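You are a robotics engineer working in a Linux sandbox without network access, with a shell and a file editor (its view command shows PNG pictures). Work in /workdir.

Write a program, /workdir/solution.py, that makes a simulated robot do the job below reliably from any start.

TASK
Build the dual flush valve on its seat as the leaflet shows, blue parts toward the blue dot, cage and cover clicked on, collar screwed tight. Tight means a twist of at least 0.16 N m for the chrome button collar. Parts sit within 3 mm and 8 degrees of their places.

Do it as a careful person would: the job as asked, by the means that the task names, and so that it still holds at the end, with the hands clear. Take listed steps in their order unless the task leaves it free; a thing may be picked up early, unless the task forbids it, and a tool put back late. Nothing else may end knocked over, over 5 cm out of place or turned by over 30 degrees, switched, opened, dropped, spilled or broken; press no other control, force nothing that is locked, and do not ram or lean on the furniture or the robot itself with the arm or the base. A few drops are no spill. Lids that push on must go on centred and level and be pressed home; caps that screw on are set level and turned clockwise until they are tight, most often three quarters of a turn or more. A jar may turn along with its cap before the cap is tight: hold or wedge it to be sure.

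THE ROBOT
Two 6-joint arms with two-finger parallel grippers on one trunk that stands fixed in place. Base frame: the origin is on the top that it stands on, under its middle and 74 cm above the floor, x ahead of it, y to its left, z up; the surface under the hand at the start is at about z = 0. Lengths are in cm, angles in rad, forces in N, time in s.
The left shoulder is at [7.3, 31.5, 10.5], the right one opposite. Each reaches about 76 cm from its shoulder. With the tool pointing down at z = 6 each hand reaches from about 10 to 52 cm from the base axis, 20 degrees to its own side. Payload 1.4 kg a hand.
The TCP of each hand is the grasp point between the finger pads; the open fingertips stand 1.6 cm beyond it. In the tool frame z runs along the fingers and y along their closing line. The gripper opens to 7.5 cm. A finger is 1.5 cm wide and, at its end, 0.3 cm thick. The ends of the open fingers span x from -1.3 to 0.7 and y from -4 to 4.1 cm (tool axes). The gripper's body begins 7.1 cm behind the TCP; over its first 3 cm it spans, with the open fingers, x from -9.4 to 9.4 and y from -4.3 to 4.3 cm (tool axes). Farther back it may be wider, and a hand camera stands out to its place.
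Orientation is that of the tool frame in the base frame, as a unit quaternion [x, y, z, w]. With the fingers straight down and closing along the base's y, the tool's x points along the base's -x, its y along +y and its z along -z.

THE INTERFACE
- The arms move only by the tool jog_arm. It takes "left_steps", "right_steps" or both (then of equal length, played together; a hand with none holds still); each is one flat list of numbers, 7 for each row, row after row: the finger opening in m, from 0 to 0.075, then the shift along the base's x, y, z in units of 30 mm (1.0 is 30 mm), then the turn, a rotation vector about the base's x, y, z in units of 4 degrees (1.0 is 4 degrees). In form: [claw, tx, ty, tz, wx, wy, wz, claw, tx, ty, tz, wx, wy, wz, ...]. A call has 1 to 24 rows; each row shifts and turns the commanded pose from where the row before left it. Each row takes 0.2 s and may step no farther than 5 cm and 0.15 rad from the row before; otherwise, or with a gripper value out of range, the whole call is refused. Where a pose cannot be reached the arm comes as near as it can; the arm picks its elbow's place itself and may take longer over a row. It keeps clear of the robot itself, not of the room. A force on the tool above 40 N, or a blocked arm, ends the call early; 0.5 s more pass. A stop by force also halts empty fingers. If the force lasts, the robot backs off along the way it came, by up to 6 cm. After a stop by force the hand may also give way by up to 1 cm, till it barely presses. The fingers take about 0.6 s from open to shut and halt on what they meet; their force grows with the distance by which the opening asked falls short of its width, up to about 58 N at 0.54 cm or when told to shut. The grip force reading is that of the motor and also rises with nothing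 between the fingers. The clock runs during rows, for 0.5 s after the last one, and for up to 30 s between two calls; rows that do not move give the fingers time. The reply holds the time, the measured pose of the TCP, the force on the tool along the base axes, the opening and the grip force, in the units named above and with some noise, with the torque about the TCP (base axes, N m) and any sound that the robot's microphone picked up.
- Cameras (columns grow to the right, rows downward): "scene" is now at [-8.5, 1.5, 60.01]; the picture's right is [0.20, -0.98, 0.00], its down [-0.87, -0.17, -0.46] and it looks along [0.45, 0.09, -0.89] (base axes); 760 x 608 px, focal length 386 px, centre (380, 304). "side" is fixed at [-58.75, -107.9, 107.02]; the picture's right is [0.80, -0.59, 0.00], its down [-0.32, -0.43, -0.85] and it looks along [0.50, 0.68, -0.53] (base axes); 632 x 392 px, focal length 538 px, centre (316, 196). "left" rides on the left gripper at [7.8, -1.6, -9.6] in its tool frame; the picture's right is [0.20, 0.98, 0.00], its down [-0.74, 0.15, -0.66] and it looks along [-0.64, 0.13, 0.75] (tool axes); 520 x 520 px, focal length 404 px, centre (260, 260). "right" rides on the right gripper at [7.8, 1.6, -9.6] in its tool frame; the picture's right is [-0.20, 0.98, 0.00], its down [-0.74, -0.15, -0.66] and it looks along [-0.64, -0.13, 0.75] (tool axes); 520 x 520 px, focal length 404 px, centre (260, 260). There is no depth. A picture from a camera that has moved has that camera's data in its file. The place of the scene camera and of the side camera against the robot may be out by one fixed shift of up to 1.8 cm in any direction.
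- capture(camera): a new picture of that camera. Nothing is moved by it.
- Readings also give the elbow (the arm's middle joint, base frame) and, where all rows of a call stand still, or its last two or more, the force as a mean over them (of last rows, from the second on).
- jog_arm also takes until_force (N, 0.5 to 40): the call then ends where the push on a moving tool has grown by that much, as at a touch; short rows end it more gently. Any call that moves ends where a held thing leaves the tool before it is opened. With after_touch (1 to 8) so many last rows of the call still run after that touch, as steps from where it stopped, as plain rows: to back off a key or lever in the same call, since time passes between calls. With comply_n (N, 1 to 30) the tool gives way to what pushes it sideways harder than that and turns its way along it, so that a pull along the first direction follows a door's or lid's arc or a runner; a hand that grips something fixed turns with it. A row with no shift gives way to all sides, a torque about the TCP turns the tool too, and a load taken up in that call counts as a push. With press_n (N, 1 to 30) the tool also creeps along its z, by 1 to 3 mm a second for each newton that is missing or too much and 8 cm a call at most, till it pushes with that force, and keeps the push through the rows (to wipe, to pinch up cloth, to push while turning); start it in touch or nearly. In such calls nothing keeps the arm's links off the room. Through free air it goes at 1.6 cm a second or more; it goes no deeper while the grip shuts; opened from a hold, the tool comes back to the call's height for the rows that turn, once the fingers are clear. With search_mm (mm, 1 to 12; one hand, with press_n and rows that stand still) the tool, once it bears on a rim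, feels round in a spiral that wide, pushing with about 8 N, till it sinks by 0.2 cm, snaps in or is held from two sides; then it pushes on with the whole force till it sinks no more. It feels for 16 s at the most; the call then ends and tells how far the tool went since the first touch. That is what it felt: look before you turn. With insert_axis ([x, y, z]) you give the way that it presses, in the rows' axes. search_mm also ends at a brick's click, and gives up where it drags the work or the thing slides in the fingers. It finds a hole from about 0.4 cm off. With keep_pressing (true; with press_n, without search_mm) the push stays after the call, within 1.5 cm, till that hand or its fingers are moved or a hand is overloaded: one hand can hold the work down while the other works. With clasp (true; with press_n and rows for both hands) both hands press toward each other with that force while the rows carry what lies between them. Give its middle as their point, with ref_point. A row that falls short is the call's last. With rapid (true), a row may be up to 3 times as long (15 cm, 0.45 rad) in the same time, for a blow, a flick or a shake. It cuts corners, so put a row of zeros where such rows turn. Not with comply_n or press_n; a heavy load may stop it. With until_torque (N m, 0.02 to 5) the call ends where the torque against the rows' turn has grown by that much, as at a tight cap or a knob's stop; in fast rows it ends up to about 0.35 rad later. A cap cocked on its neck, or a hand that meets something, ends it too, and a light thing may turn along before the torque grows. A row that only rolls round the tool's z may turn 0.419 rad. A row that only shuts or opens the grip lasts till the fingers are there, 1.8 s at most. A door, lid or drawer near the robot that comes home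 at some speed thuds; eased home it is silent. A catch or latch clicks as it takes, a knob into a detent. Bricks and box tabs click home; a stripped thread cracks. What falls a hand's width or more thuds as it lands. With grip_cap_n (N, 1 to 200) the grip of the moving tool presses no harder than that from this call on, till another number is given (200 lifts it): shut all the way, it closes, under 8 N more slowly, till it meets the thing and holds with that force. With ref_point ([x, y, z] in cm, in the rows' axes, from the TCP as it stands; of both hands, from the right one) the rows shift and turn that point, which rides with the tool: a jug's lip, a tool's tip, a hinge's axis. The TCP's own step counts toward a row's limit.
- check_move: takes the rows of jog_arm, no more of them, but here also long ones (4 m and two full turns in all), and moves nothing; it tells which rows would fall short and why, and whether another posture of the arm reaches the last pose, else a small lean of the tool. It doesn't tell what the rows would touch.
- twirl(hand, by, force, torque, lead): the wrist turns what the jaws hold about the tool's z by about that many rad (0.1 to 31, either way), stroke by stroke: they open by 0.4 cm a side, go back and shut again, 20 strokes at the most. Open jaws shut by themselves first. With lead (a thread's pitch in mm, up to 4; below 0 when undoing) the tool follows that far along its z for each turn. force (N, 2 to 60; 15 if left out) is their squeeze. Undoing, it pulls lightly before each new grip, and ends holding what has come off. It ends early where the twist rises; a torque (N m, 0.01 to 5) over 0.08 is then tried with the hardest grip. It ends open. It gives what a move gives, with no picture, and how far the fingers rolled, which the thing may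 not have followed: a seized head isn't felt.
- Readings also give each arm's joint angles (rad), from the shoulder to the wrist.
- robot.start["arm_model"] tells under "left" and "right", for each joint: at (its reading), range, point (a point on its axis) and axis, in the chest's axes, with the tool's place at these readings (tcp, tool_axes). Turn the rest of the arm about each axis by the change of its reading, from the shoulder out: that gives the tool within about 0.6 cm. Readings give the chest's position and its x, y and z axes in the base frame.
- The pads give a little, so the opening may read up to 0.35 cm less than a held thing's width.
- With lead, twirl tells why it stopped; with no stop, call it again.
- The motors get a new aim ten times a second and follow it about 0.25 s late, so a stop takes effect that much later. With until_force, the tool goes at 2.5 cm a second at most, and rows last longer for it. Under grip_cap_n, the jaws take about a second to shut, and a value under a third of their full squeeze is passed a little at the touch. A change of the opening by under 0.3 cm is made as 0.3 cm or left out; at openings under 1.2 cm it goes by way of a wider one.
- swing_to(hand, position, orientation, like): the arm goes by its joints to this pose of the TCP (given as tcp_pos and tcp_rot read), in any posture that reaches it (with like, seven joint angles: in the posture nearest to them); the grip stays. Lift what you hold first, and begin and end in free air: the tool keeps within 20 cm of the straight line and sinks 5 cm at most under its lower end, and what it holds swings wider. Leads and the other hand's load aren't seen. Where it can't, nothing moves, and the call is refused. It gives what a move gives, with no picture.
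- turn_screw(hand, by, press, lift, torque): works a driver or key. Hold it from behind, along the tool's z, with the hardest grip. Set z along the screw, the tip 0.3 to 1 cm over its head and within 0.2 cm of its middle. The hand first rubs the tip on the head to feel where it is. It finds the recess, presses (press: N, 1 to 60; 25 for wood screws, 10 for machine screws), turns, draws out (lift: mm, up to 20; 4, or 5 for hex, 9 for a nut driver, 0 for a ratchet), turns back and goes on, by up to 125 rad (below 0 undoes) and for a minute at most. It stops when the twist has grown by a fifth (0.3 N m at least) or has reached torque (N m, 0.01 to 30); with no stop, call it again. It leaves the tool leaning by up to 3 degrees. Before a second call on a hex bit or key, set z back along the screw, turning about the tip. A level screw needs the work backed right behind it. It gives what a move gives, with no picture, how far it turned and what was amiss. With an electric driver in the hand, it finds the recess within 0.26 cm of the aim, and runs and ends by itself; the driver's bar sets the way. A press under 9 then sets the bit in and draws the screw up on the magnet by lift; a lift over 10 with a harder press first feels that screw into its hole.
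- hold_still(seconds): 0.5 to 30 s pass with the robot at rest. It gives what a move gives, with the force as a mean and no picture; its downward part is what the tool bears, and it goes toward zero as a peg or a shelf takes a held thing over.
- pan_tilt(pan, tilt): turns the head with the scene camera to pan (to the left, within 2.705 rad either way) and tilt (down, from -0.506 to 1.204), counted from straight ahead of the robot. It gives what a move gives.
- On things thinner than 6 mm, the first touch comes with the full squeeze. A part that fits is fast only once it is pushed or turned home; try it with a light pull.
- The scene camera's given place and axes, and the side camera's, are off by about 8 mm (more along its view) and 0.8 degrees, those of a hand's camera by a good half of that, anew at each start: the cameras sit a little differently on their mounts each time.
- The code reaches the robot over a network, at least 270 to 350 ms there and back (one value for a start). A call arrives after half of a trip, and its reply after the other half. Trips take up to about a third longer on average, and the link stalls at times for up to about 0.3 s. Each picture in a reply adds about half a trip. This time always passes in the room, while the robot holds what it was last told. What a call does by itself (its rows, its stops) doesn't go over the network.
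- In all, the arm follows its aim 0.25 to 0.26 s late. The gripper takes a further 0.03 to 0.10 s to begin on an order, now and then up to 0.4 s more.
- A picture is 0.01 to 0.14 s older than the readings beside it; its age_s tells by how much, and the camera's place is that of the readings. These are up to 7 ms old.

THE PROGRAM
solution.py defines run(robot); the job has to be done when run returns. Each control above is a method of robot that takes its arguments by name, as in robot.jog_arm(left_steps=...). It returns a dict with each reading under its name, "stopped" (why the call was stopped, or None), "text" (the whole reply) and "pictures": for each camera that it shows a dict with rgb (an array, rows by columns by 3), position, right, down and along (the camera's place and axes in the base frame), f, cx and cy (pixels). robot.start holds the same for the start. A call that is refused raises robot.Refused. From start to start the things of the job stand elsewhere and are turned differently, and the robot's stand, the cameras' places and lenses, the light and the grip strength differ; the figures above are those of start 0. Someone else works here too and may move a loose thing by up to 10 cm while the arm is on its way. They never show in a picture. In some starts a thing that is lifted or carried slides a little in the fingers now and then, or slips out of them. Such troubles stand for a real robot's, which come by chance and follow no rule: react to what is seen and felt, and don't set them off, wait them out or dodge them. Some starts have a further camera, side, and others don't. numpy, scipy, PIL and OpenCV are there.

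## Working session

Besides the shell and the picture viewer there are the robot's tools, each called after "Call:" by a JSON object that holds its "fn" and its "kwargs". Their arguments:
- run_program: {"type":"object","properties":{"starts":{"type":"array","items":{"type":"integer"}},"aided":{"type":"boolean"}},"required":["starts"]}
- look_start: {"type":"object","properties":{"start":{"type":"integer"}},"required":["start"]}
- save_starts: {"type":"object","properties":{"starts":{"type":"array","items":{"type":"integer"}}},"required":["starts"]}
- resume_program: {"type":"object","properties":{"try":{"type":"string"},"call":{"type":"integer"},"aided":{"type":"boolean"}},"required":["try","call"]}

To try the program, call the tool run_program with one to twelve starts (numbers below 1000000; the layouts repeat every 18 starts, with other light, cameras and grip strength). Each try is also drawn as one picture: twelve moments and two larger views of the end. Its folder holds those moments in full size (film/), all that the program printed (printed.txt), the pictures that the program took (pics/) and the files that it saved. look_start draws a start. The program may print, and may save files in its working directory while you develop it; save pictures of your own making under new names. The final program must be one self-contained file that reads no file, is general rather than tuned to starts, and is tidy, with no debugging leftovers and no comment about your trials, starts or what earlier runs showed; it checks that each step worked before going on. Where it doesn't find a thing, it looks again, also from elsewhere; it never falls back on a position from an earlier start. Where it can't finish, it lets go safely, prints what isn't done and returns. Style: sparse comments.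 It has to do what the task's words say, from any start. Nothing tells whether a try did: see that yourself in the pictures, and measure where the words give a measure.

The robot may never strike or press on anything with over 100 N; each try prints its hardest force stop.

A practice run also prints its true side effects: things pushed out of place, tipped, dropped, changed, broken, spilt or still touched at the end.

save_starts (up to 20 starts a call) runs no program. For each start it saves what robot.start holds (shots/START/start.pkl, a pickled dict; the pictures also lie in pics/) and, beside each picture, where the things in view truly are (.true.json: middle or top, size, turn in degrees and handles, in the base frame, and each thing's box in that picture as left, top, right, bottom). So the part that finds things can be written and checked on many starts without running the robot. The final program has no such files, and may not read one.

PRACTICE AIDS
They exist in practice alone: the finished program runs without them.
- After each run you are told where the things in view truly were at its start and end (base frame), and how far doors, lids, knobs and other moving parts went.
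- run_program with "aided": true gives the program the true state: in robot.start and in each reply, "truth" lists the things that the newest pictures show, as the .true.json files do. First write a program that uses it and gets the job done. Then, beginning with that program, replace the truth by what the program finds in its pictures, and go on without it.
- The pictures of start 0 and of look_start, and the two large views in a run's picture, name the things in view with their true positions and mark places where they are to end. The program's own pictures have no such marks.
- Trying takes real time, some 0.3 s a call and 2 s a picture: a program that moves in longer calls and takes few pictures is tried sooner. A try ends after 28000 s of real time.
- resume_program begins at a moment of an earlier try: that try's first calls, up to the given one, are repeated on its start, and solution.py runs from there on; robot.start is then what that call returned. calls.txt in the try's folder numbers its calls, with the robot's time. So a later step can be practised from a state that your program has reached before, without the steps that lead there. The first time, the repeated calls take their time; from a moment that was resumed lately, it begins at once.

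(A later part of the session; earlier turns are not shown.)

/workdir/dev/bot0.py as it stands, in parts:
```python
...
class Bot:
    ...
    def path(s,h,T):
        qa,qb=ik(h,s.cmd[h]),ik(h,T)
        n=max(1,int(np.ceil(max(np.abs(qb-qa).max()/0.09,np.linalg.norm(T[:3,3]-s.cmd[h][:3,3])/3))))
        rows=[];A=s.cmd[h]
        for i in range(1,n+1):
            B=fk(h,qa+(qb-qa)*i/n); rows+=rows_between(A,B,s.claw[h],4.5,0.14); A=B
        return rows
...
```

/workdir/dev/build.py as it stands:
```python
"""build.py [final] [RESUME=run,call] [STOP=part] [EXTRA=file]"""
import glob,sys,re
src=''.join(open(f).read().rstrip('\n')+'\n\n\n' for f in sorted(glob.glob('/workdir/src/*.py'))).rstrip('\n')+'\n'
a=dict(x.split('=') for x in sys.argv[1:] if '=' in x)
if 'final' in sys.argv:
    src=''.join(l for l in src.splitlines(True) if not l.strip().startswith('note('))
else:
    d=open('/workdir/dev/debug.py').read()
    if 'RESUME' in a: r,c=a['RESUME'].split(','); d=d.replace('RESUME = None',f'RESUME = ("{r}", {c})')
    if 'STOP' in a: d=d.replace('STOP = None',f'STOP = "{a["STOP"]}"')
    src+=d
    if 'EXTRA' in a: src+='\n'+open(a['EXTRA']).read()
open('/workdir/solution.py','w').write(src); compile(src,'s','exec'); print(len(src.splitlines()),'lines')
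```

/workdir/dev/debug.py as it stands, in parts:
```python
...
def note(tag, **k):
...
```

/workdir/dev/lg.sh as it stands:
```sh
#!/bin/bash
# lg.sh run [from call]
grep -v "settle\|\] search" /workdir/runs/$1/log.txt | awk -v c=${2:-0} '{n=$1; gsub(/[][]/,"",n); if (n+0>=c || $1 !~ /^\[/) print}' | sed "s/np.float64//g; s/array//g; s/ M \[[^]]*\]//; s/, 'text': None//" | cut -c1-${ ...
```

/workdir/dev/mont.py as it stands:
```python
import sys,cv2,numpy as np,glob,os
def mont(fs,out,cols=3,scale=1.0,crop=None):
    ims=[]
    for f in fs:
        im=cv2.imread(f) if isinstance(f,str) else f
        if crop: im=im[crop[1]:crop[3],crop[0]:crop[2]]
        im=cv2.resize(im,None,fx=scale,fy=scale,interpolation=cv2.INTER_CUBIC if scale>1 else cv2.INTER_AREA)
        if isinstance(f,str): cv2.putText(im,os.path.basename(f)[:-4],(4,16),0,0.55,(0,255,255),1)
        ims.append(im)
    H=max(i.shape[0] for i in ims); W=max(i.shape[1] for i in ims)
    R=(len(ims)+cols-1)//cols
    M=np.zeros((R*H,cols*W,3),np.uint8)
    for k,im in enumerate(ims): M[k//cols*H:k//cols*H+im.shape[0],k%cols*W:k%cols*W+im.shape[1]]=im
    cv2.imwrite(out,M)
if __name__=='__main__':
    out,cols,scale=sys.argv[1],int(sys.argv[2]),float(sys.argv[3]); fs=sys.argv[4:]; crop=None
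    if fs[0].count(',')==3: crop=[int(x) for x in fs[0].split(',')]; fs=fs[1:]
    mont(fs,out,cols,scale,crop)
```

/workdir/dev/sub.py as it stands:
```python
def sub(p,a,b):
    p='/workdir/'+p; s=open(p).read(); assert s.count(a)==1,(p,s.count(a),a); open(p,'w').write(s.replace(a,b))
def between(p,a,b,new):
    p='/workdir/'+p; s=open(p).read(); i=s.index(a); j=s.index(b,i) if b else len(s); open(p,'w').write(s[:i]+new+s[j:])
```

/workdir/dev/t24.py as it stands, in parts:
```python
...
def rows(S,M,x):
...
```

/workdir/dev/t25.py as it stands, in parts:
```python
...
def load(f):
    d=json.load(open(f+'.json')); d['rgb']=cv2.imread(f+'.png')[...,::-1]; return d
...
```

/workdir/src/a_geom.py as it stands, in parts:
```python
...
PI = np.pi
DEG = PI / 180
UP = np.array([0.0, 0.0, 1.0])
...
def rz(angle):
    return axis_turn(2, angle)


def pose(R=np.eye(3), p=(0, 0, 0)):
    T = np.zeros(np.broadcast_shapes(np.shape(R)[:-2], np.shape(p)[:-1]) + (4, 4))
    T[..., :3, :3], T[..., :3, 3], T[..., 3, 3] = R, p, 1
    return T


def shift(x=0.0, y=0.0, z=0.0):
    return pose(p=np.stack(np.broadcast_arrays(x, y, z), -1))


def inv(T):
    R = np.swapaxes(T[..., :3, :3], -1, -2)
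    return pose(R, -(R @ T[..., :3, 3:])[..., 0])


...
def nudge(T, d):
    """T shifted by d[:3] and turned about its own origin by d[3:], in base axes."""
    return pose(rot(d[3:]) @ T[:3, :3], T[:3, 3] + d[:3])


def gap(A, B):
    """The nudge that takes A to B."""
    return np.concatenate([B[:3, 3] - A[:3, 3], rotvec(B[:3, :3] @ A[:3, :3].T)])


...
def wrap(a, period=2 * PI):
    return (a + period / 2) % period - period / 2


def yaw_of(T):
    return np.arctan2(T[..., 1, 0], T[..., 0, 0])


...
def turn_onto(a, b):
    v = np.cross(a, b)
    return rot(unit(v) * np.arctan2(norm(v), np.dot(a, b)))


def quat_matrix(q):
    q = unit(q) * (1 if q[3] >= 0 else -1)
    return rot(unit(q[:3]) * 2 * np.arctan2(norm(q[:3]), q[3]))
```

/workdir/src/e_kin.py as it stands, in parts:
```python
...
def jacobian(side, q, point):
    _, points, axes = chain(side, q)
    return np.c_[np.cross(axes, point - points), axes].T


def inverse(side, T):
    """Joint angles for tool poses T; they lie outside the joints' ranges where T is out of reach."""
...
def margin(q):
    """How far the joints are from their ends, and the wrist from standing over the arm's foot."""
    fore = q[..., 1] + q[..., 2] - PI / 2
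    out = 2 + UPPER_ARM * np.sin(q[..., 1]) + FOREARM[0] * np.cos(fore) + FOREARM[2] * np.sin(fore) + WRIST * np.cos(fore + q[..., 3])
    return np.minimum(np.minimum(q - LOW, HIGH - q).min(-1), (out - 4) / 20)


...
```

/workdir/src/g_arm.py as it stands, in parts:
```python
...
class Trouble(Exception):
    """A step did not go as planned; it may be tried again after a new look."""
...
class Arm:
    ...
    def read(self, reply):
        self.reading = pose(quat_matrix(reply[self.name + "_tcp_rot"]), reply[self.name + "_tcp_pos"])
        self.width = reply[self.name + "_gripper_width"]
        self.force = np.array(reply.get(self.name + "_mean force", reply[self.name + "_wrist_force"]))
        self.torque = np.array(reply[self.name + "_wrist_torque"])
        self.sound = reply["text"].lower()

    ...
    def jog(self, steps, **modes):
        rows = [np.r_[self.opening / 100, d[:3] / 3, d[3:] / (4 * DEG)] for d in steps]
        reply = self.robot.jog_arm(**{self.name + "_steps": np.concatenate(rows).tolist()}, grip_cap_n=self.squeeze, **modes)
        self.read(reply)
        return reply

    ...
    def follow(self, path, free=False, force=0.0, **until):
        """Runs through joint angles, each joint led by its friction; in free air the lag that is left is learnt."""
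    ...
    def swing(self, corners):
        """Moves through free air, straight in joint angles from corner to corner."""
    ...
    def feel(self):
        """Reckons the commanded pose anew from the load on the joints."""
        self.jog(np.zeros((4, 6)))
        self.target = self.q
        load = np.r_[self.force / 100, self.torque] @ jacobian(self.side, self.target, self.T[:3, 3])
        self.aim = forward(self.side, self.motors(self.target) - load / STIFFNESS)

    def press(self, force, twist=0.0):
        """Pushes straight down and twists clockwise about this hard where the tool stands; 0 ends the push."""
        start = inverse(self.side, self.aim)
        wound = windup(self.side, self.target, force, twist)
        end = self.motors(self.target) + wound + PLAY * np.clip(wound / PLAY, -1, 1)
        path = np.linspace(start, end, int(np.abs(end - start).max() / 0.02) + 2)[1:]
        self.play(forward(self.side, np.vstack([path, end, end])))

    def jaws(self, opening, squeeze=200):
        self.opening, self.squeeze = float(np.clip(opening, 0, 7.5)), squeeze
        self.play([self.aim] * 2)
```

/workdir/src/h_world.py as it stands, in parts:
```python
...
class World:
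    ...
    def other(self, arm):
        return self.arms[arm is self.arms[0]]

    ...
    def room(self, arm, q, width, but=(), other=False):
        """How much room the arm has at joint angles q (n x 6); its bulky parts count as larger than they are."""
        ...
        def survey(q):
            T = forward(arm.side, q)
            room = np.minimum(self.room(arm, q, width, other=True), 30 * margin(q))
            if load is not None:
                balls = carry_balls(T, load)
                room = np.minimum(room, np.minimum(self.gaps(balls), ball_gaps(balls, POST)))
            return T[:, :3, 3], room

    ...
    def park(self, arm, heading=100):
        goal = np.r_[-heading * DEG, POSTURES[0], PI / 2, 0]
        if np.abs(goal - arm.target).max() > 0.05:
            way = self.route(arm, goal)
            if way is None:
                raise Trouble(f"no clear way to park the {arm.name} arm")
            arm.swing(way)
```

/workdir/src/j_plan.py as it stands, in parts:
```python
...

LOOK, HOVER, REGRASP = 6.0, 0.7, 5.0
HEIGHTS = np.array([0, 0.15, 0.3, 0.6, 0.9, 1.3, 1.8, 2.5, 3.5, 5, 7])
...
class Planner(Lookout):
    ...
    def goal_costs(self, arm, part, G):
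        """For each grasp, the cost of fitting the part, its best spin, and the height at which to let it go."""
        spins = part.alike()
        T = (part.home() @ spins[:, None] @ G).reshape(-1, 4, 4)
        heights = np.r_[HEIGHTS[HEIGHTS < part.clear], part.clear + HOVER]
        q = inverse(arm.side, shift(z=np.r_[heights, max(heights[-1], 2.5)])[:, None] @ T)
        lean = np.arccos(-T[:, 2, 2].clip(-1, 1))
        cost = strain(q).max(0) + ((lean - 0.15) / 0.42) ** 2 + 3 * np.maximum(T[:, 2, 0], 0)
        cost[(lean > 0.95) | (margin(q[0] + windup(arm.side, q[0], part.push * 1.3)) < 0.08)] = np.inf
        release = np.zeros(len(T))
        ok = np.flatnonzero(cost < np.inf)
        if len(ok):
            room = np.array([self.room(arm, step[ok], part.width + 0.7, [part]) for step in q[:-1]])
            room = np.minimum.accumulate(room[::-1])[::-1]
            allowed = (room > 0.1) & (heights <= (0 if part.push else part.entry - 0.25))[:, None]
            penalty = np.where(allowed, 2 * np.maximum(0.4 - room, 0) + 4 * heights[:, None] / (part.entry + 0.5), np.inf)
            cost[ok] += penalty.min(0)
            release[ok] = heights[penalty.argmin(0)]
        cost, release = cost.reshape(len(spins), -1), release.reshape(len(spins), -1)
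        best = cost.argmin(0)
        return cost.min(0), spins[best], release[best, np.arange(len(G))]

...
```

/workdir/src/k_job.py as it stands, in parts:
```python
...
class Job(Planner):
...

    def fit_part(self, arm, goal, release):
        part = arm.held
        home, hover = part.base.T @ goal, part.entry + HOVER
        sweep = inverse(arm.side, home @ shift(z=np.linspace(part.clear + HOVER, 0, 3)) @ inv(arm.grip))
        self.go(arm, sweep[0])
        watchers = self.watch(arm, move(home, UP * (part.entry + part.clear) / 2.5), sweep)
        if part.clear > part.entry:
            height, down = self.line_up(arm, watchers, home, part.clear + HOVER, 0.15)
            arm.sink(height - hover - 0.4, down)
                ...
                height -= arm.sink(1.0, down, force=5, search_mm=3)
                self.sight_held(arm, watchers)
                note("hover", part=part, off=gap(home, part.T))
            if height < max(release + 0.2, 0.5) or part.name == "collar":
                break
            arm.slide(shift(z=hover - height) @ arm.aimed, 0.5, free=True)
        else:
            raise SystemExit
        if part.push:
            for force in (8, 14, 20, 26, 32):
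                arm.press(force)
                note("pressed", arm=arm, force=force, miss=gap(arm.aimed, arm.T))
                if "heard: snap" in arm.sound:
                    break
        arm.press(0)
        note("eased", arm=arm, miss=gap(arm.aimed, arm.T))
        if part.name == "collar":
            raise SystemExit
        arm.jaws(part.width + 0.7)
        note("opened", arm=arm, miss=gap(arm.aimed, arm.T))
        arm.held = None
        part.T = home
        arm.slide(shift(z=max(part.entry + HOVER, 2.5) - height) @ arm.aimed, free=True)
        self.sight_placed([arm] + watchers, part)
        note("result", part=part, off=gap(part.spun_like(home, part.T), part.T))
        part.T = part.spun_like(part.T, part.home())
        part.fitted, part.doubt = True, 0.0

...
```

```bash
cd /workdir && grep -v "turn {" runs/030_start0/log.txt | cut -c1-170; grep "turn {" runs/030_start0/log.txt | cut -c1-150 | tail -12
cat > dev/t20.py <<'EOF'
exec(open('/workdir/dev/lib.py').read())
J=pickle.load(open('/workdir/runs/030_start0/jogs.pkl','rb'))
side=-1
cmd=np.eye(4); rows=[]
first=[c for c,k,r in J if len(k.get('left_steps',[]))==49]
print(first[-18:])
c0=first[-18]
prev=[r for c,k,r in J if c==c0-1][0]
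def rd(r): return pose(quat_matrix(r['left_tcp_rot']),r['left_tcp_pos'])
cmd=rd(prev)
for c,k,r in J:
    if c<c0 or c>c0+17: continue
    for s in np.array(k['left_steps']).reshape(-1,7): cmd=nudge(cmd,np.r_[s[1:4]*3,s[4:]*4*DEG])
    T=rd(r); q=inverse(side,T); qc=inverse(side,cmd)
    W=np.r_[np.array(r['left_mean force'])/100,r['left_wrist_torque']]
    tau=-W@jacobian(side,q,T[:3,3])
    rows.append((qc-q,tau)); print(c,((qc-q)*1e3).round(1),tau.round(2))
d=np.array([a for a,b in rows]); t=np.array([b for a,b in rows])
for j in range(6): print(j,np.polyfit(d[:,j],t[:,j],1), np.corrcoef(d[:,j],t[:,j])[0,1])
EOF
python3 dev/t20.py
```

```text
[410] range -75.0 75.0
[413]   back {} [-0.5 2.1 1.9mm 0.4 0.5 0.5deg] F [ 0.8 -1.1 -0.2] M [0.01 0.01 0.03] w 6.98 
[414]   gripped {} [0.1 2.0 2.1mm 0.3 0.2 -0.1deg] F [ 0.63 -0.84  0.53] M [ 0.01  0.   -0.03] w 5.65 
[425]   back {} [0.8 2.5 -0.6mm 0.2 0.1 0.5deg] F [ 1.2 -1.3  0.6] M [0.04 0.04 0.01] w 6.94 
[426]   gripped {} [0.8 2.5 0.3mm 0.1 -0.0 0.2deg] F [ 1.   -1.08  1.06] M [-0.01  0.02  0.07] w 5.6 
[437]   back {} [-0.8 3.5 -0.7mm 0.3 0.3 0.6deg] F [ 1.3 -2.   1.2] M [0.02 0.03 0.02] w 7.02 
[438]   gripped {} [0.2 2.0 -1.3mm -0.1 0.0 0.0deg] F [ 0.6  -1.36  0.75] M [ 0.08  0.07 -0.01] w 5.66 
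[449]   back {} [0.6 3.5 -1.7mm 0.0 0.2 0.2deg] F [ 1.1 -2.1  1. ] M [ 0.07 -0.02  0.  ] w 6.98 
[450]   gripped {} [0.8 2.5 -1.1mm -0.3 0.1 0.1deg] F [ 0.86 -1.14  0.66] M [ 0.07  0.04 -0.02] w 5.65 
[461]   back {} [0.1 4.1 -0.2mm 0.0 0.4 0.7deg] F [ 0.4 -0.2  0.5] M [0.04 0.   0.02] w 6.96 
[462]   gripped {} [1.2 2.8 -0.4mm -0.3 0.2 0.4deg] F [ 0.64 -1.07  0.62] M [0.05 0.04 0.03] w 5.63 
[473]   back {} [-0.4 3.7 -1.3mm -0.0 0.5 0.8deg] F [ 0.5 -1.9  1.4] M [0.   0.01 0.04] w 7.04 
[474]   gripped {} [1.2 2.7 -2.0mm -0.4 0.2 0.4deg] F [ 0.24 -1.01  0.56] M [0.06 0.03 0.06] w 5.66 
[485]   back {} [0.5 4.2 -1.6mm -0.0 0.1 0.6deg] F [ 1.1 -1.   0.9] M [ 0.1  -0.02  0.03] w 6.98 
[486]   gripped {} [1.3 3.1 -1.8mm -0.4 -0.1 0.3deg] F [ 1.05 -1.35  1.53] M [0.04 0.03 0.  ] w 5.58 
[497]   back {} [0.9 3.6 -0.6mm -0.1 0.1 0.8deg] F [ 1.7 -0.7  0.4] M [ 0.01 -0.01  0.04] w 6.99 
[498]   gripped {} [1.3 2.9 -0.5mm -0.2 -0.1 0.6deg] F [ 0.82 -1.01  1.21] M [0.05 0.05 0.02] w 5.63 
[500]    REPLY stopped in row 13 (left hand): the torque grew by the amount asked; the commanded pose is now the measured one ['stopped in row 13 (left hand): the torque 
[501]   hard {}  F [-0.55  0.09  0.39] M [ 0.07 -0.03 -0.01] w 5.62 
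[521]   twist {'twist': 0.1} [-2.1 -0.7 -1.4mm -0.1 0.7 -0.4deg] F [-0.1   0.22 10.84] M [ 0.04 -0.09  0.13] w 5.62 
[522]   twist {'twist': 0.2} [-2.2 -1.2 -1.3mm -0.0 0.7 -0.7deg] F [ 0.42  0.97 11.22] M [ 0.03 -0.04  0.14] w 5.62 
[523]   twist {'twist': 0.3} [-2.2 -1.2 -1.5mm 0.2 0.6 -1.0deg] F [ 0.96  1.78 11.27] M [-0.08  0.06  0.19] w 5.62 
[524]   twist {'twist': 0.4} [-2.1 -1.3 -1.5mm 0.4 0.5 -1.8deg] F [ 1.74  0.37 12.52] M [-0.18  0.08  0.19] w 5.62 
[525]   twist {'twist': 0.5} [-2.1 -1.4 -1.6mm 0.6 0.5 -2.9deg] F [ 1.91  1.24 12.77] M [-0.35  0.09  0.17] w 5.62 
[526]   twist {'twist': 0.6} [-2.2 -1.3 -1.7mm 0.8 0.6 -3.9deg] F [ 0.87  2.33 10.88] M [-0.42 -0.06  0.22] w 5.62 
[527]   twist {'twist': 0.8} [-2.3 -1.4 -1.9mm 1.4 0.9 -5.9deg] F [1.27 2.22 9.87] M [-0.45 -0.06  0.24] w 5.6 
[528]   twist {'twist': 1.0} [-2.6 -1.6 -2.2mm 2.0 1.0 -8.6deg] F [1.86 3.24 9.98] M [-0.54 -0.06  0.23] w 5.62 
[529]    REPLY None ['heard: pop']
[529]   twist {'twist': 1.3} [-3.2 -1.8 -2.9mm 3.1 1.3 -13.4deg] F [ 1.5   2.43 11.5 ] M [-0.53 -0.11  0.32] w 5.62 ['heard: pop']
[530]   eased {} [-1.3 -1.0 -1.5mm 3.1 0.7 -13.0deg] F [ 0.01  0.08 -0.09] M [-0.12 -0.01  0.01] w 5.62 
[530] end 283s
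[477]   turn {'turned': 812} [2.4 0.2 -3.0mm -0.8 0.3 -0.4deg] F [ 0.2 -3.3  0. ] M [0.18 0.01 0.04] w 5.68 
[478]   turn {'turned': 838} [2.2 -0.9 -3.7mm -0.7 0.8 -0.6deg] F [-2.3 -1.7  0.1] M [ 0.03 -0.1   0.09] w 5.68 
[479]   turn {'turned': 862} [1.4 -1.5 -4.1mm -0.9 1.0 -0.6deg] F [-2.8 -1.   0. ] M [ 0.04 -0.29  0.03] w 5.68 
[480]   turn {'turned': 885} [0.2 -1.6 -4.8mm -1.0 1.3 -0.6deg] F [-3.1 -1.8 -0.1] M [ 0.02 -0.05  0.03] w 5.68 
[487]   turn {'turned': 909} [2.6 2.6 -2.1mm -0.4 0.4 -0.1deg] F [-0.2 -3.2  3.3] M [0.15 0.06 0.07] w 5.58 
[488]   turn {'turned': 934} [3.0 1.1 -2.3mm -0.5 -0.1 -0.2deg] F [ 0.9 -3.4  4.1] M [ 0.13 -0.03  0.06] w 5.58 
[489]   turn {'turned': 960} [2.7 -0.2 -2.9mm -1.0 -0.1 -0.4deg] F [-0.6 -2.5  0. ] M [ 0.14 -0.03  0.06] w 5.58 
[490]   turn {'turned': 985} [2.4 -1.3 -3.0mm -1.2 0.4 -0.5deg] F [-1.  -2.1 -0.2] M [ 0.17 -0.1   0.07] w 5.58 
[491]   turn {'turned': 1009} [1.4 -1.9 -3.2mm -1.3 0.6 -0.5deg] F [-1.3 -3.  -0.3] M [0.05 0.01 0.07] w 5.58 
[492]   turn {'turned': 1032} [-0.2 -2.4 -3.4mm -1.6 1.0 -0.4deg] F [-2.  -3.1  0.4] M [0.09 0.2  0.05] w 5.58 
[499]   turn {'turned': 1056} [2.7 2.6 -1.0mm -0.3 -0.2 -0.2deg] F [ 0.4 -1.7  4.3] M [ 0.13 -0.06  0.06] w 5.63 
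[500]   turn {'turned': 1072} [3.3 1.6 -1.1mm -0.7 -0.4 -0.4deg] F [-0.5  0.   0.6] M [ 0.08 -0.01  0.01] w 5.65 ['stopped in row 13 (left hand): the 
[503, 504, 505, 506, 507, 508, 509, 510, 511, 512, 513, 514, 515, 516, 517, 518, 519, 520]
503 [ 6.   0.1 -0.5  0.6  0.1 -1.8] [ 0.12  3.11  4.23  0.94 -0.33 -0.03]
504 [-6.3  1.7 -3.   3.5  3.   1.3] [-0.62  3.56  4.67  0.93 -0.11  0.06]
505 [ 2.1 -0.1 -0.9  0.8  3.1 -0.6] [-0.08  3.48  4.47  0.8  -0.36  0.04]
506 [-0.6 11.  -2.1  4.1  1.3 -0.7] [-0.08  3.63  4.63  0.84 -0.26 -0.02]
507 [ 1.4 -8.6 -1.3  0.7  3.7  1.1] [-0.19  3.12  4.48  1.18 -0.17 -0.07]
508 [ 0.9  1.5 -1.9  3.   3.5  0.6] [-0.    3.51  4.73  1.02 -0.32 -0.01]
509 [1.8 1.4 7.4 6.  3.8 1.4] [-0.08  3.59  5.03  1.11 -0.25 -0.03]
510 [  3.9   5.2 -15.    0.9   4.3   1.5] [-0.03  2.58  3.48  0.73 -0.23 -0.07]
511 [ 1.8  1.6 -2.1  0.2  3.  -0.9] [ 0.03  2.99  3.92  0.73 -0.33 -0.02]
512 [ 4.   3.  -5.5 14.9  3.8  1.2] [-0.22  2.91  4.06  0.93 -0.14 -0.15]
513 [  3.9   2.2  -0.7 -10.6   3.9  -0.6] [-0.02  2.8   3.41  0.46 -0.25 -0.13]
514 [ 1.1  0.7 -1.4  1.6  1.3 -3.1] [-0.13  3.08  4.5   1.16 -0.28 -0.05]
515 [ 3.1  1.8 -2.4  1.4 13.8 -3.4] [ 0.01  2.75  3.65  0.73 -0.23 -0.09]
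516 [ 0.9  1.2 -2.2  2.3 -7.5  0.3] [ 0.01  2.97  3.84  0.71 -0.31 -0.  ]
517 [ 3.2  0.6 -1.5  1.9  4.8 -1.7] [-0.09  3.05  4.16  0.89 -0.29  0.03]
518 [ 6.7  1.4 -2.3  2.8  7.7 11.6] [-0.04  3.01  3.95  0.71 -0.32  0.03]
519 [ -1.1   0.8  -1.9   1.3   1.9 -13.7] [-0.04  2.98  3.99  0.85 -0.23 -0.04]
520 [ 0.1  1.9 -2.4  2.7  2.8 -2.2] [ 0.05  3.18  4.41  1.   -0.33 -0.01]
0 [34.46 -0.14] 0.6377964868537813
1 [9.26 3.11] 0.10685986165813693
2 [61.9   4.34] 0.5552638701224111
3 [19.37  0.83] 0.48788088052970396
4 [ 3.47 -0.28] 0.19840885508500541
5 [ 2.35 -0.03] 0.19092524899658364
```

```bash
cd /workdir && cat > /tmp/e.py <<'EOF'
import sys; sys.path.insert(0,'/workdir/dev')
from sub import *
between('src/g_arm.py','    def feel(self):','    def press(','')
EOF
python3 /tmp/e.py
cat > /tmp/x1.py <<'EOF'
def real_run(robot):
    job = Job(robot); job.survey()
    arm, part = job.arms[0], job.parts[8]
    T0 = arm.T
    old = pickle.loads(pickle.load(open("/workdir/runs/025_start0/states.pkl", "rb"))[407])["arms"][0]
    axis = pose(p=(arm.T @ old["grip"])[:3, 3])
    arm.jaws(0, 35)
    arm.target = arm.q
    arm.press(10)
    def about(T, angles, axis):
        return axis @ pose(rz(angles)) @ inv(axis) @ T
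    for k in range(16):
        angles = -(4 * k + np.arange(1, 5)) * DEG
        arm.follow(inverse(arm.side, about(T0, angles, axis)), force=10)
        m = [arm.torque[2]]
        for _ in range(3):
            r = arm.jog(np.zeros((1, 6))); m.append(arm.torque[2])
        note("turn", arm=arm, by=round(wrap(yaw_of(arm.T) - yaw_of(T0)) / DEG, 1), mz=round(float(np.mean(m)), 2), grip=r["left_finger_force"], miss=gap(arm.aimed, arm.T))
        if np.mean(m) > 1.1:
            break
    arm.press(0)
    note("eased", arm=arm)
EOF
python3 dev/build.py RESUME=030_start0,500 EXTRA=/tmp/x1.py
```

```text
1996 lines
```

Call:
{"fn": "resume_program", "kwargs": {"try": "030_start0", "call": 500}}

```text
start 0: the program ran to its end; ended at 1269 s after 43 calls; force stops 0; side effects: valve collar is still touched; picture: runs/031_start0/film.png
truly, at the start (base frame, cm): red valve washer middle [21.2, 47.9, 0.5], turned -165.0 degrees; grey lift tube middle [39.7, 27.7, 3.9], turned 123.0 degrees; blue float middle [15.9, 6.0, 2.1], turned -40.0 degrees; green float middle [14.7, 19.5, 1.3], turned 11.0 degrees; blue push rod middle [22.3, -4.6, 2.5], turned -90.0 degrees; blue dotted button middle [20.5, 39.5, 1.1], turned 121.0 degrees; green push rod middle [22.3, -8.8, 2.5], turned -90.0 degrees; green dotted button middle [31.3, -0.9, 1.1], turned 161.0 degrees; valve cage middle [47.7, -20.1, 3.1], turned -129.0 degrees; grey valve cover middle [38.1, 49.5, 1.2], turned -151.0 degrees; chrome button collar middle [3.4, 10.0, 1.7], turned 144.0 degrees
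truly, at the end (base frame, cm): red valve washer middle [28.3, 16.7, 2.9], turned 122.0 degrees; grey lift tube middle [28.3, 16.7, 6.7], turned 94.0 degrees; blue float middle [28.3, 22.0, 7.5], turned -52.0 degrees; green float middle [28.3, 11.9, 7.0], turned -62.0 degrees; blue push rod middle [28.3, 18.2, 14.2], turned -77.0 degrees; blue dotted button middle [20.5, 39.5, 1.1], turned 121.0 degrees; green push rod middle [28.2, 16.2, 14.2], turned -76.0 degrees; green dotted button middle [31.3, -0.9, 1.1], turned 161.0 degrees; valve cage middle [28.3, 17.0, 7.8], turned -90.0 degrees; grey valve cover middle [28.3, 17.1, 12.6], turned 90.0 degrees; chrome button collar middle [28.3, 17.2, 14.0], turned -125.0 degrees; valve leaflet middle [57.9, 24.6, 13.3], turned -89.0 degrees
```

```bash
cd /workdir && cat runs/031_start0/log.txt | sed 's/np.float64//' | cut -c1-200
```

```text
[503]    REPLY None ['heard: pop']
[504]    REPLY None ['heard: snap']
[506]   turn {'by': (-3.5), 'mz': 0.17, 'grip': 33.5} [-1.1 0.2 -1.3mm -0.4 0.3 0.3deg] F [ 0.93 -3.07 10.1 ] M [0.29 0.04 0.12] w 5.62 
[510]   turn {'by': (-6.5), 'mz': 0.19, 'grip': 33.5} [-1.2 -0.1 -1.4mm -0.5 0.1 1.2deg] F [ 0.62 -2.34  9.55] M [0.13 0.02 0.2 ] w 5.62 
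[514]   turn {'by': (-10.7), 'mz': 0.24, 'grip': 33.9} [-1.1 -0.4 -1.3mm -0.4 0.3 1.1deg] F [ 0.68 -2.3   9.25] M [ 0.19 -0.01  0.24] w 5.62 
[518]   turn {'by': (-14.9), 'mz': 0.3, 'grip': 33.8} [-1.0 -0.4 -1.4mm -0.6 0.4 0.8deg] F [ 0.34 -4.45  9.78] M [ 0.49 -0.01  0.29] w 5.62 
[519]    REPLY None ['heard: pop']
[522]   turn {'by': (-18.4), 'mz': 0.3, 'grip': 33.5} [-1.1 0.1 -1.5mm -0.9 0.2 1.2deg] F [ 1.11 -3.53  9.16] M [0.26 0.05 0.31] w 5.63 
[526]   turn {'by': (-19.6), 'mz': 0.66, 'grip': 33.6} [-1.3 -0.5 -1.6mm -1.1 0.3 3.8deg] F [ 0.61 -3.61  9.19] M [0.22 0.12 0.66] w 5.63 
[530]   turn {'by': (-23.7), 'mz': 0.58, 'grip': 31.2} [0.0 -1.0 -1.6mm -1.4 0.5 3.6deg] F [ 1.2  -3.31  9.02] M [0.24 0.05 0.56] w 5.58 
[534]   turn {'by': (-27.9), 'mz': 0.59, 'grip': 33.6} [0.2 0.3 -1.6mm -1.0 0.6 3.5deg] F [-1.67 -1.93  8.61] M [ 0.13 -0.18  0.6 ] w 5.55 
[538]   turn {'by': (-29.1), 'mz': 1.06, 'grip': 33.4} [-0.6 0.9 -1.2mm -1.2 1.4 6.0deg] F [-2.15 -3.37  8.57] M [ 0.28 -0.03  1.04] w 5.54 
[542]   turn {'by': (-32.3), 'mz': 1.12, 'grip': 35.9} [0.0 0.1 -1.4mm -1.1 1.6 6.8deg] F [-1.49 -3.81  8.44] M [0.24 0.07 1.12] w 5.58 
[543]   eased {}  F [-0.88 -1.61  0.87] M [0.14 0.12 1.08] w 5.58 
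[543] end 264s
```

```bash
cd /workdir && cat > /tmp/x1.py <<'EOF'
def real_run(robot):
    job = Job(robot); job.survey()
    arm, part = job.arms[0], job.parts[8]
    T0 = arm.T
    old = pickle.loads(pickle.load(open("/workdir/runs/025_start0/states.pkl", "rb"))[407])["arms"][0]
    axis = pose(p=(arm.T @ old["grip"])[:3, 3])
    arm.jaws(0, 10)
    arm.target = arm.q
    def about(T, angles, axis):
        return axis @ pose(rz(angles)) @ inv(axis) @ T
    for k in range(10):
        angles = -(4 * k + np.arange(1, 5)) * DEG
        arm.follow(inverse(arm.side, about(T0, angles, axis)), force=2)
        m = [arm.torque[2]]
        for _ in range(3):
            r = arm.jog(np.zeros((1, 6))); m.append(arm.torque[2])
        note("turn", arm=arm, by=round(wrap(yaw_of(arm.T) - yaw_of(T0)) / DEG, 1), mz=round(float(np.mean(m)), 2), grip=r["left_finger_force"], miss=gap(arm.aimed, arm.T))
        if np.mean(m) > 1.1:
            break
    arm.target = arm.q
    arm.press(0)
    note("eased", arm=arm)
EOF
python3 dev/build.py RESUME=030_start0,500 EXTRA=/tmp/x1.py
```

```text
1996 lines
```

Call:
{"fn": "resume_program", "kwargs": {"try": "030_start0", "call": 500}}

```text
start 0: the program ran to its end; ended at 1265 s after 42 calls; force stops 0; side effects: valve collar is still touched; picture: runs/032_start0/film.png
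truly, at the start (base frame, cm): red valve washer middle [21.2, 47.9, 0.5], turned -165.0 degrees; grey lift tube middle [39.7, 27.7, 3.9], turned 123.0 degrees; blue float middle [15.9, 6.0, 2.1], turned -40.0 degrees; green float middle [14.7, 19.5, 1.3], turned 11.0 degrees; blue push rod middle [22.3, -4.6, 2.5], turned -90.0 degrees; blue dotted button middle [20.5, 39.5, 1.1], turned 121.0 degrees; green push rod middle [22.3, -8.8, 2.5], turned -90.0 degrees; green dotted button middle [31.3, -0.9, 1.1], turned 161.0 degrees; valve cage middle [47.7, -20.1, 3.1], turned -129.0 degrees; grey valve cover middle [38.1, 49.5, 1.2], turned -151.0 degrees; chrome button collar middle [3.4, 10.0, 1.7], turned 144.0 degrees
truly, at the end (base frame, cm): red valve washer middle [28.3, 16.7, 2.9], turned 122.0 degrees; grey lift tube middle [28.3, 16.7, 6.7], turned 94.0 degrees; blue float middle [28.3, 21.8, 7.5], turned -51.0 degrees; green float middle [28.3, 11.8, 6.7], turned -61.0 degrees; blue push rod middle [28.3, 17.8, 14.0], turned -76.0 degrees; blue dotted button middle [20.5, 39.5, 1.1], turned 121.0 degrees; green push rod middle [28.3, 15.8, 14.0], turned -75.0 degrees; green dotted button middle [31.3, -0.9, 1.1], turned 161.0 degrees; valve cage middle [28.3, 16.8, 7.6], turned -90.0 degrees; grey valve cover middle [28.3, 16.8, 12.4], turned 90.0 degrees; chrome button collar middle [28.3, 16.8, 13.8], turned -125.0 degrees; valve leaflet middle [57.9, 24.6, 13.3], turned -89.0 degrees
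```

```bash
cd /workdir && cat runs/032_start0/log.txt | sed 's/np.float64//' | cut -c1-200
```

```text
[505]   turn {'by': (-2.8), 'mz': 0.18, 'grip': 14.1} [-0.3 -0.5 -0.3mm -0.4 0.0 1.1deg] F [ 0.88 -1.87  2.96] M [0.22 0.08 0.21] w 5.65 
[509]   turn {'by': (-6.7), 'mz': 0.21, 'grip': 14.2} [-0.2 -0.5 -0.3mm -0.6 0.2 1.0deg] F [ 0.61 -3.57  3.05] M [0.29 0.05 0.21] w 5.65 
[513]   turn {'by': (-10.4), 'mz': 0.23, 'grip': 11.9} [-0.2 -0.9 -0.8mm -0.7 -0.0 1.3deg] F [ 0.68 -2.69  2.99] M [0.22 0.05 0.22] w 5.66 
[517]   turn {'by': (-13.9), 'mz': 0.26, 'grip': 11.5} [-0.7 -1.0 -0.5mm -0.8 -0.0 1.7deg] F [ 1.09 -2.35  3.28] M [0.09 0.08 0.23] w 5.66 
[521]   turn {'by': (-18.7), 'mz': 0.22, 'grip': 10.2} [-1.9 -0.9 -0.8mm -0.8 0.5 0.8deg] F [-0.05 -2.5   2.05] M [0.17 0.05 0.19] w 5.63 
[525]   turn {'by': (-22.8), 'mz': 0.21, 'grip': 8.5} [-0.4 -1.1 -0.8mm -0.9 0.3 0.8deg] F [ 0.51 -3.    1.41] M [0.21 0.04 0.2 ] w 5.62 
[529]   turn {'by': (-26.4), 'mz': 0.29, 'grip': 8.8} [-0.7 -1.2 -1.0mm -0.8 0.6 1.1deg] F [ 0.23 -3.75  1.48] M [0.25 0.   0.26] w 5.62 
[533]   turn {'by': (-29.6), 'mz': 0.34, 'grip': 10.0} [-0.7 -1.5 -1.0mm -1.0 0.8 1.8deg] F [-0.94 -2.55  0.03] M [ 0.17 -0.04  0.32] w 5.62 
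[537]   turn {'by': (-33.1), 'mz': 0.4, 'grip': 11.5} [-1.3 -1.7 -1.0mm -1.2 1.0 2.1deg] F [-1.49 -2.89 -0.29] M [ 0.17 -0.03  0.39] w 5.66 
[541]   turn {'by': (-37.8), 'mz': 0.33, 'grip': 11.7} [-1.1 -2.1 -1.3mm -0.8 1.2 1.6deg] F [-1.67 -2.21 -0.18] M [ 0.09 -0.06  0.34] w 5.7 
[542]   eased {}  F [ 0.15 -0.77 -0.1 ] M [ 0.13 -0.05  0.04] w 5.7 
[542] end 41s
```

```bash
cd /workdir && cat > /tmp/e.py <<'EOF'
import sys; sys.path.insert(0,'/workdir/dev')
from sub import *
between('src/k_job.py','        if part.push:\n','        arm.jaws(part.width + 0.7)','''        if part.push:
            for force in (8, 14, 20, 26, 32):
                arm.press(force)
                note("pressed", arm=arm, force=force, miss=gap(arm.aimed, arm.T))
                if "heard: snap" in arm.sound:
                    break
        arm.press(0)
        note("eased", arm=arm, miss=gap(arm.aimed, arm.T))
        if part.name == "collar":
            self.screw(arm, down)
            watchers = []
''')
sub('src/k_job.py','''    def fit_part(self''','''    def screw(self, arm, down):
        """Turns the collar clockwise, stroke by stroke, in a grip that slips before the cage can be levered off."""
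        part, first = arm.held, arm.T
        axis, wide = pose(turn_onto(UP, -down), (first @ arm.grip)[:3, 3]), part.width + 1.4

        def joints(angle, turned):
            return inverse(arm.side, axis @ pose(rz(angle)) @ shift(z=-PITCH * turned / (2 * PI)) @ inv(axis) @ first)

        arm.jaws(wide)
        arm.held = None
        self.park(self.other(arm))
        angles = np.arange(-90, 91, 3) * DEG
        q = joints(angles, 5 * PI)
        blocked = angles[(margin(q) < 0.08) | (self.room(arm, q, wide, [part], other=True) < 0.15)]
        low, high = blocked[blocked < 0].max(initial=-PI / 2) + 3 * DEG, blocked[blocked > 0].min(initial=PI / 2) - 3 * DEG
        at, turned, twists = 0.0, 0.0, []
        while len(twists) < 5:
            if turned > 10 * PI or high - low < 15 * DEG:
                raise Trouble("the collar does not turn tight")
            arm.jaws(wide)
            arm.swing(list(joints(np.linspace(at, high, 4)[1:], turned)))
            arm.jaws(0, 10)
            at = high
            while at > low + DEG and len(twists) < 5:
                arm.squeeze = 14 if twists else 10
                by = np.arange(1.5 * DEG, min(at - low + DEG, (7 if twists else 25) * DEG), 1.5 * DEG)
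                arm.follow(joints(at - by, turned + by), force=3)
                at, turned = at - by[-1], turned + by[-1]
                twists = twists + [arm.torque[2]] if np.mean(twists[-2:] + [arm.torque[2]]) > 0.17 else []
                note("turn", arm=arm, turned=round(turned / DEG), miss=gap(arm.aimed, arm.T))
            arm.target = arm.q
            arm.press(0)

    def fit_part(self''')
sub('src/j_plan.py','LOOK, HOVER, REGRASP = 6.0, 0.7, 5.0','LOOK, HOVER, REGRASP, PITCH = 6.0, 0.7, 5.0, 0.2')
sub('src/j_plan.py','''        return cost.min(0), spins[best]''','''        strokes = 12 / np.maximum(np.isfinite(cost).sum(0), 1) * (part.name == "collar")
        return cost.min(0) + strokes, spins[best]''')
EOF
python3 /tmp/e.py; python3 dev/build.py RESUME=024_start0,376
```

```text
2008 lines
```

Call:
{"fn": "resume_program", "kwargs": {"try": "024_start0", "call": 376}}

```text
start 0: the program ran to its end; ended at 1173 s after 121 calls; force stops 0; side effects: none; picture: runs/033_start0/film.png
truly, at the start (base frame, cm): red valve washer middle [21.2, 47.9, 0.5], turned -165.0 degrees; grey lift tube middle [39.7, 27.7, 3.9], turned 123.0 degrees; blue float middle [15.9, 6.0, 2.1], turned -40.0 degrees; green float middle [14.7, 19.5, 1.3], turned 11.0 degrees; blue push rod middle [22.3, -4.6, 2.5], turned -90.0 degrees; blue dotted button middle [20.5, 39.5, 1.1], turned 121.0 degrees; green push rod middle [22.3, -8.8, 2.5], turned -90.0 degrees; green dotted button middle [31.3, -0.9, 1.1], turned 161.0 degrees; valve cage middle [47.7, -20.1, 3.1], turned -129.0 degrees; grey valve cover middle [38.1, 49.5, 1.2], turned -151.0 degrees; chrome button collar middle [3.4, 10.0, 1.7], turned 144.0 degrees
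truly, at the end (base frame, cm): red valve washer middle [28.3, 16.7, 2.9], turned 122.0 degrees; grey lift tube middle [28.3, 16.7, 6.7], turned 94.0 degrees; blue float middle [28.3, 21.8, 7.5], turned -51.0 degrees; green float middle [28.3, 11.8, 6.7], turned -61.0 degrees; blue push rod middle [28.3, 17.8, 14.0], turned -76.0 degrees; blue dotted button middle [20.5, 39.5, 1.1], turned 121.0 degrees; green push rod middle [28.3, 15.8, 14.0], turned -75.0 degrees; green dotted button middle [31.3, -0.9, 1.1], turned 161.0 degrees; valve cage middle [28.3, 16.8, 7.6], turned -90.0 degrees; grey valve cover middle [28.3, 16.8, 12.4], turned 90.0 degrees; chrome button collar middle [28.3, 16.8, 13.8], turned -125.0 degrees; valve leaflet middle [57.9, 24.6, 13.3], turned -89.0 degrees; white water spreader middle [27.8, -77.9, 0.5], turned -90.0 degrees
<run_path>.Trouble: no grasp brings the blue button to its place
```

```bash
cd /workdir && dev/lg.sh 033_start0 | grep -v "turn {" ; grep "turn {" runs/033_start0/log.txt | tail -8 | cut -c1-160
```

```text
[376] ===== collar 0s
[376] plan collar left cost 0.6+2.1 tilt 30 tcp z 3.05 at [ 3.93 10.46  0.  ] 0.0 []
[379] inspect collar score 0.47 edges 0.57 207 moved [0.1 -5.4 2.1mm -0.9 1.5 0.0deg] z 0.21
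[382]   reach {} [0.4 0.9 1.2mm 0.3 0.2 0.1deg] F [ 0.6 -0.2  1.5] w 7.5 
[384]   reach {} [-0.5 1.8 -0.2mm 0.2 0.0 -0.1deg] F [0.8 0.  0.3] w 7.5 
[385]   gripped {}  F [0.03 0.39 0.83] w 5.58 
[391] held collar own 0.52/199 0.54/69 base 0.64/337 0.58/132 grip [0.7 0.1 0.8mm -0.2 0.4 0.1deg] local [0.4 1.9 -0.2mm -0.3 -0.4 0.2deg]
[391]   hover collar [-0.6 -2.6 -1.1mm 1.0 0.6 0.0deg]
[394] held collar own 0.52/198 0.55/69 base 0.64/330 0.57/132 grip [-0.1 -0.1 0.1mm 0.1 0.0 -0.0deg] local [0.2 1.1 0.3mm -0.2 -0.6 0.2deg]
[394]   hover collar [-0.7 0.3 -0.5mm 0.3 0.2 0.0deg]
[395]   sink {'rows': 7, 'gone': 2.13} [0.3 -0.2 -21.3mm 0.0 0.1 0.0deg] F [ 1.53 -0.99  2.  ] w 5.58 
[397] held collar own 0.53/197 0.60/71 base 0.65/239 0.52/108 grip [-0.1 -0.1 0.1mm 0.0 -0.0 -0.0deg] local [0.4 1.3 0.0mm -0.2 -0.4 0.2deg]
[397]   hover collar [-0.6 -0.1 2.1mm 0.3 0.2 0.0deg]
[401] held collar own 0.52/197 0.60/71 base 0.65/233 0.54/104 grip [0.0 0.0 -0.0mm -0.0 -0.0 -0.0deg] local [0.2 1.1 0.1mm -0.2 -0.4 0.2deg]
[401]   hover collar [-0.2 0.1 0.9mm 0.3 -0.1 0.0deg]
[402]   sink {'rows': 9, 'gone': 1.62} [0.6 -0.9 -16.2mm -0.4 -0.6 0.3deg] F [ 1.69 -0.18  3.14] w 5.57 
[403]   sink {'rows': 4, 'gone': 1.63} [0.6 -1.0 -16.3mm -0.5 -0.7 0.3deg] F [0.51 0.56 5.45] w 5.57 
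[405] held collar own 0.52/197 0.58/71 base 0.65/179 0.49/69 grip [0.3 -0.1 -0.3mm 0.3 1.0 -0.2deg] local [0.2 0.5 -0.3mm -0.3 -0.4 0.1deg]
[405]   hover collar [0.1 -0.3 5.9mm 0.0 0.3 0.4deg]
[406]   eased {} [0.2 0.1 0.5mm 0.2 0.3 0.0deg] F [-0.4   1.25 -3.71] w 5.57 
[495]   opened {} [0.4 0.6 -0.2mm 0.0 0.1 0.4deg] F [ 0.   -0.92  0.14] w 6.3 
[497] placed collar own 0.54/211 base 0.63/115
[497]   result collar [-0.0 -0.3 -0.4mm -0.3 0.3 -0.0deg]
[497] ===== blue button 245s
[497] Traceback (most recent call last):
  File "solution.py", line 1999, in run
    real_run(Spy(robot))
  File "solution.py", line 1857, in run
    job.build(part)
  File "solution.py", line 1845, in build
    arm, goal, release = self.pick(part)
  File "solution.py", line 1706, in pick
    arm, T, G, goal, release = self.plan(part)
  File "solution.py", line 1688, in plan
    raise Trouble(f"no grasp brings the {part.name} to its place")
<run_path>.Trouble: no grasp brings the blue button to its place
[497] end 245s
[486]   turn {'turned': 1020} [-0.4 1.3 -2.1mm -0.1 0.1 0.8deg] F [-0.4 -2.   3.8] M [-0.03 -0.06  0.04] w 5.63 
[487]   turn {'turned': 1044} [-0.6 1.3 -2.3mm -0.2 -0.1 0.6deg] F [ 1.6 -1.2  3. ] M [-0.06  0.16  0.07] w 5.63 
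[488]   turn {'turned': 1068} [-0.2 1.1 -2.4mm 0.1 0.4 0.8deg] F [-0.7  0.2  0.9] M [-0.08  0.05  0.11] w 5.63 
[489]   turn {'turned': 1092} [0.2 1.5 -2.3mm -0.1 0.5 1.4deg] F [-2.7 -1.7  0.9] M [ 0.1  -0.26  0.26] w 5.63 
[490]   turn {'turned': 1098} [0.1 1.3 -2.4mm -0.1 0.5 1.6deg] F [-1.4 -1.2  0.4] M [ 0.03 -0.13  0.3 ] w 5.63 
[491]   turn {'turned': 1104} [-0.1 1.6 -2.5mm 0.0 0.8 2.2deg] F [-1.2 -1.7  0. ] M [ 0.   -0.11  0.37] w 5.65 
[492]   turn {'turned': 1110} [-0.6 4.4 -2.5mm 0.5 0.7 2.0deg] F [-1.2 -1.9  0.1] M [ 0.06 -0.06  0.32] w 5.65 
[493]   turn {'turned': 1116} [-0.1 4.1 -2.8mm 0.0 0.7 2.1deg] F [-1.2 -0.7  0.6] M [0.03 0.01 0.33] w 5.62 
```

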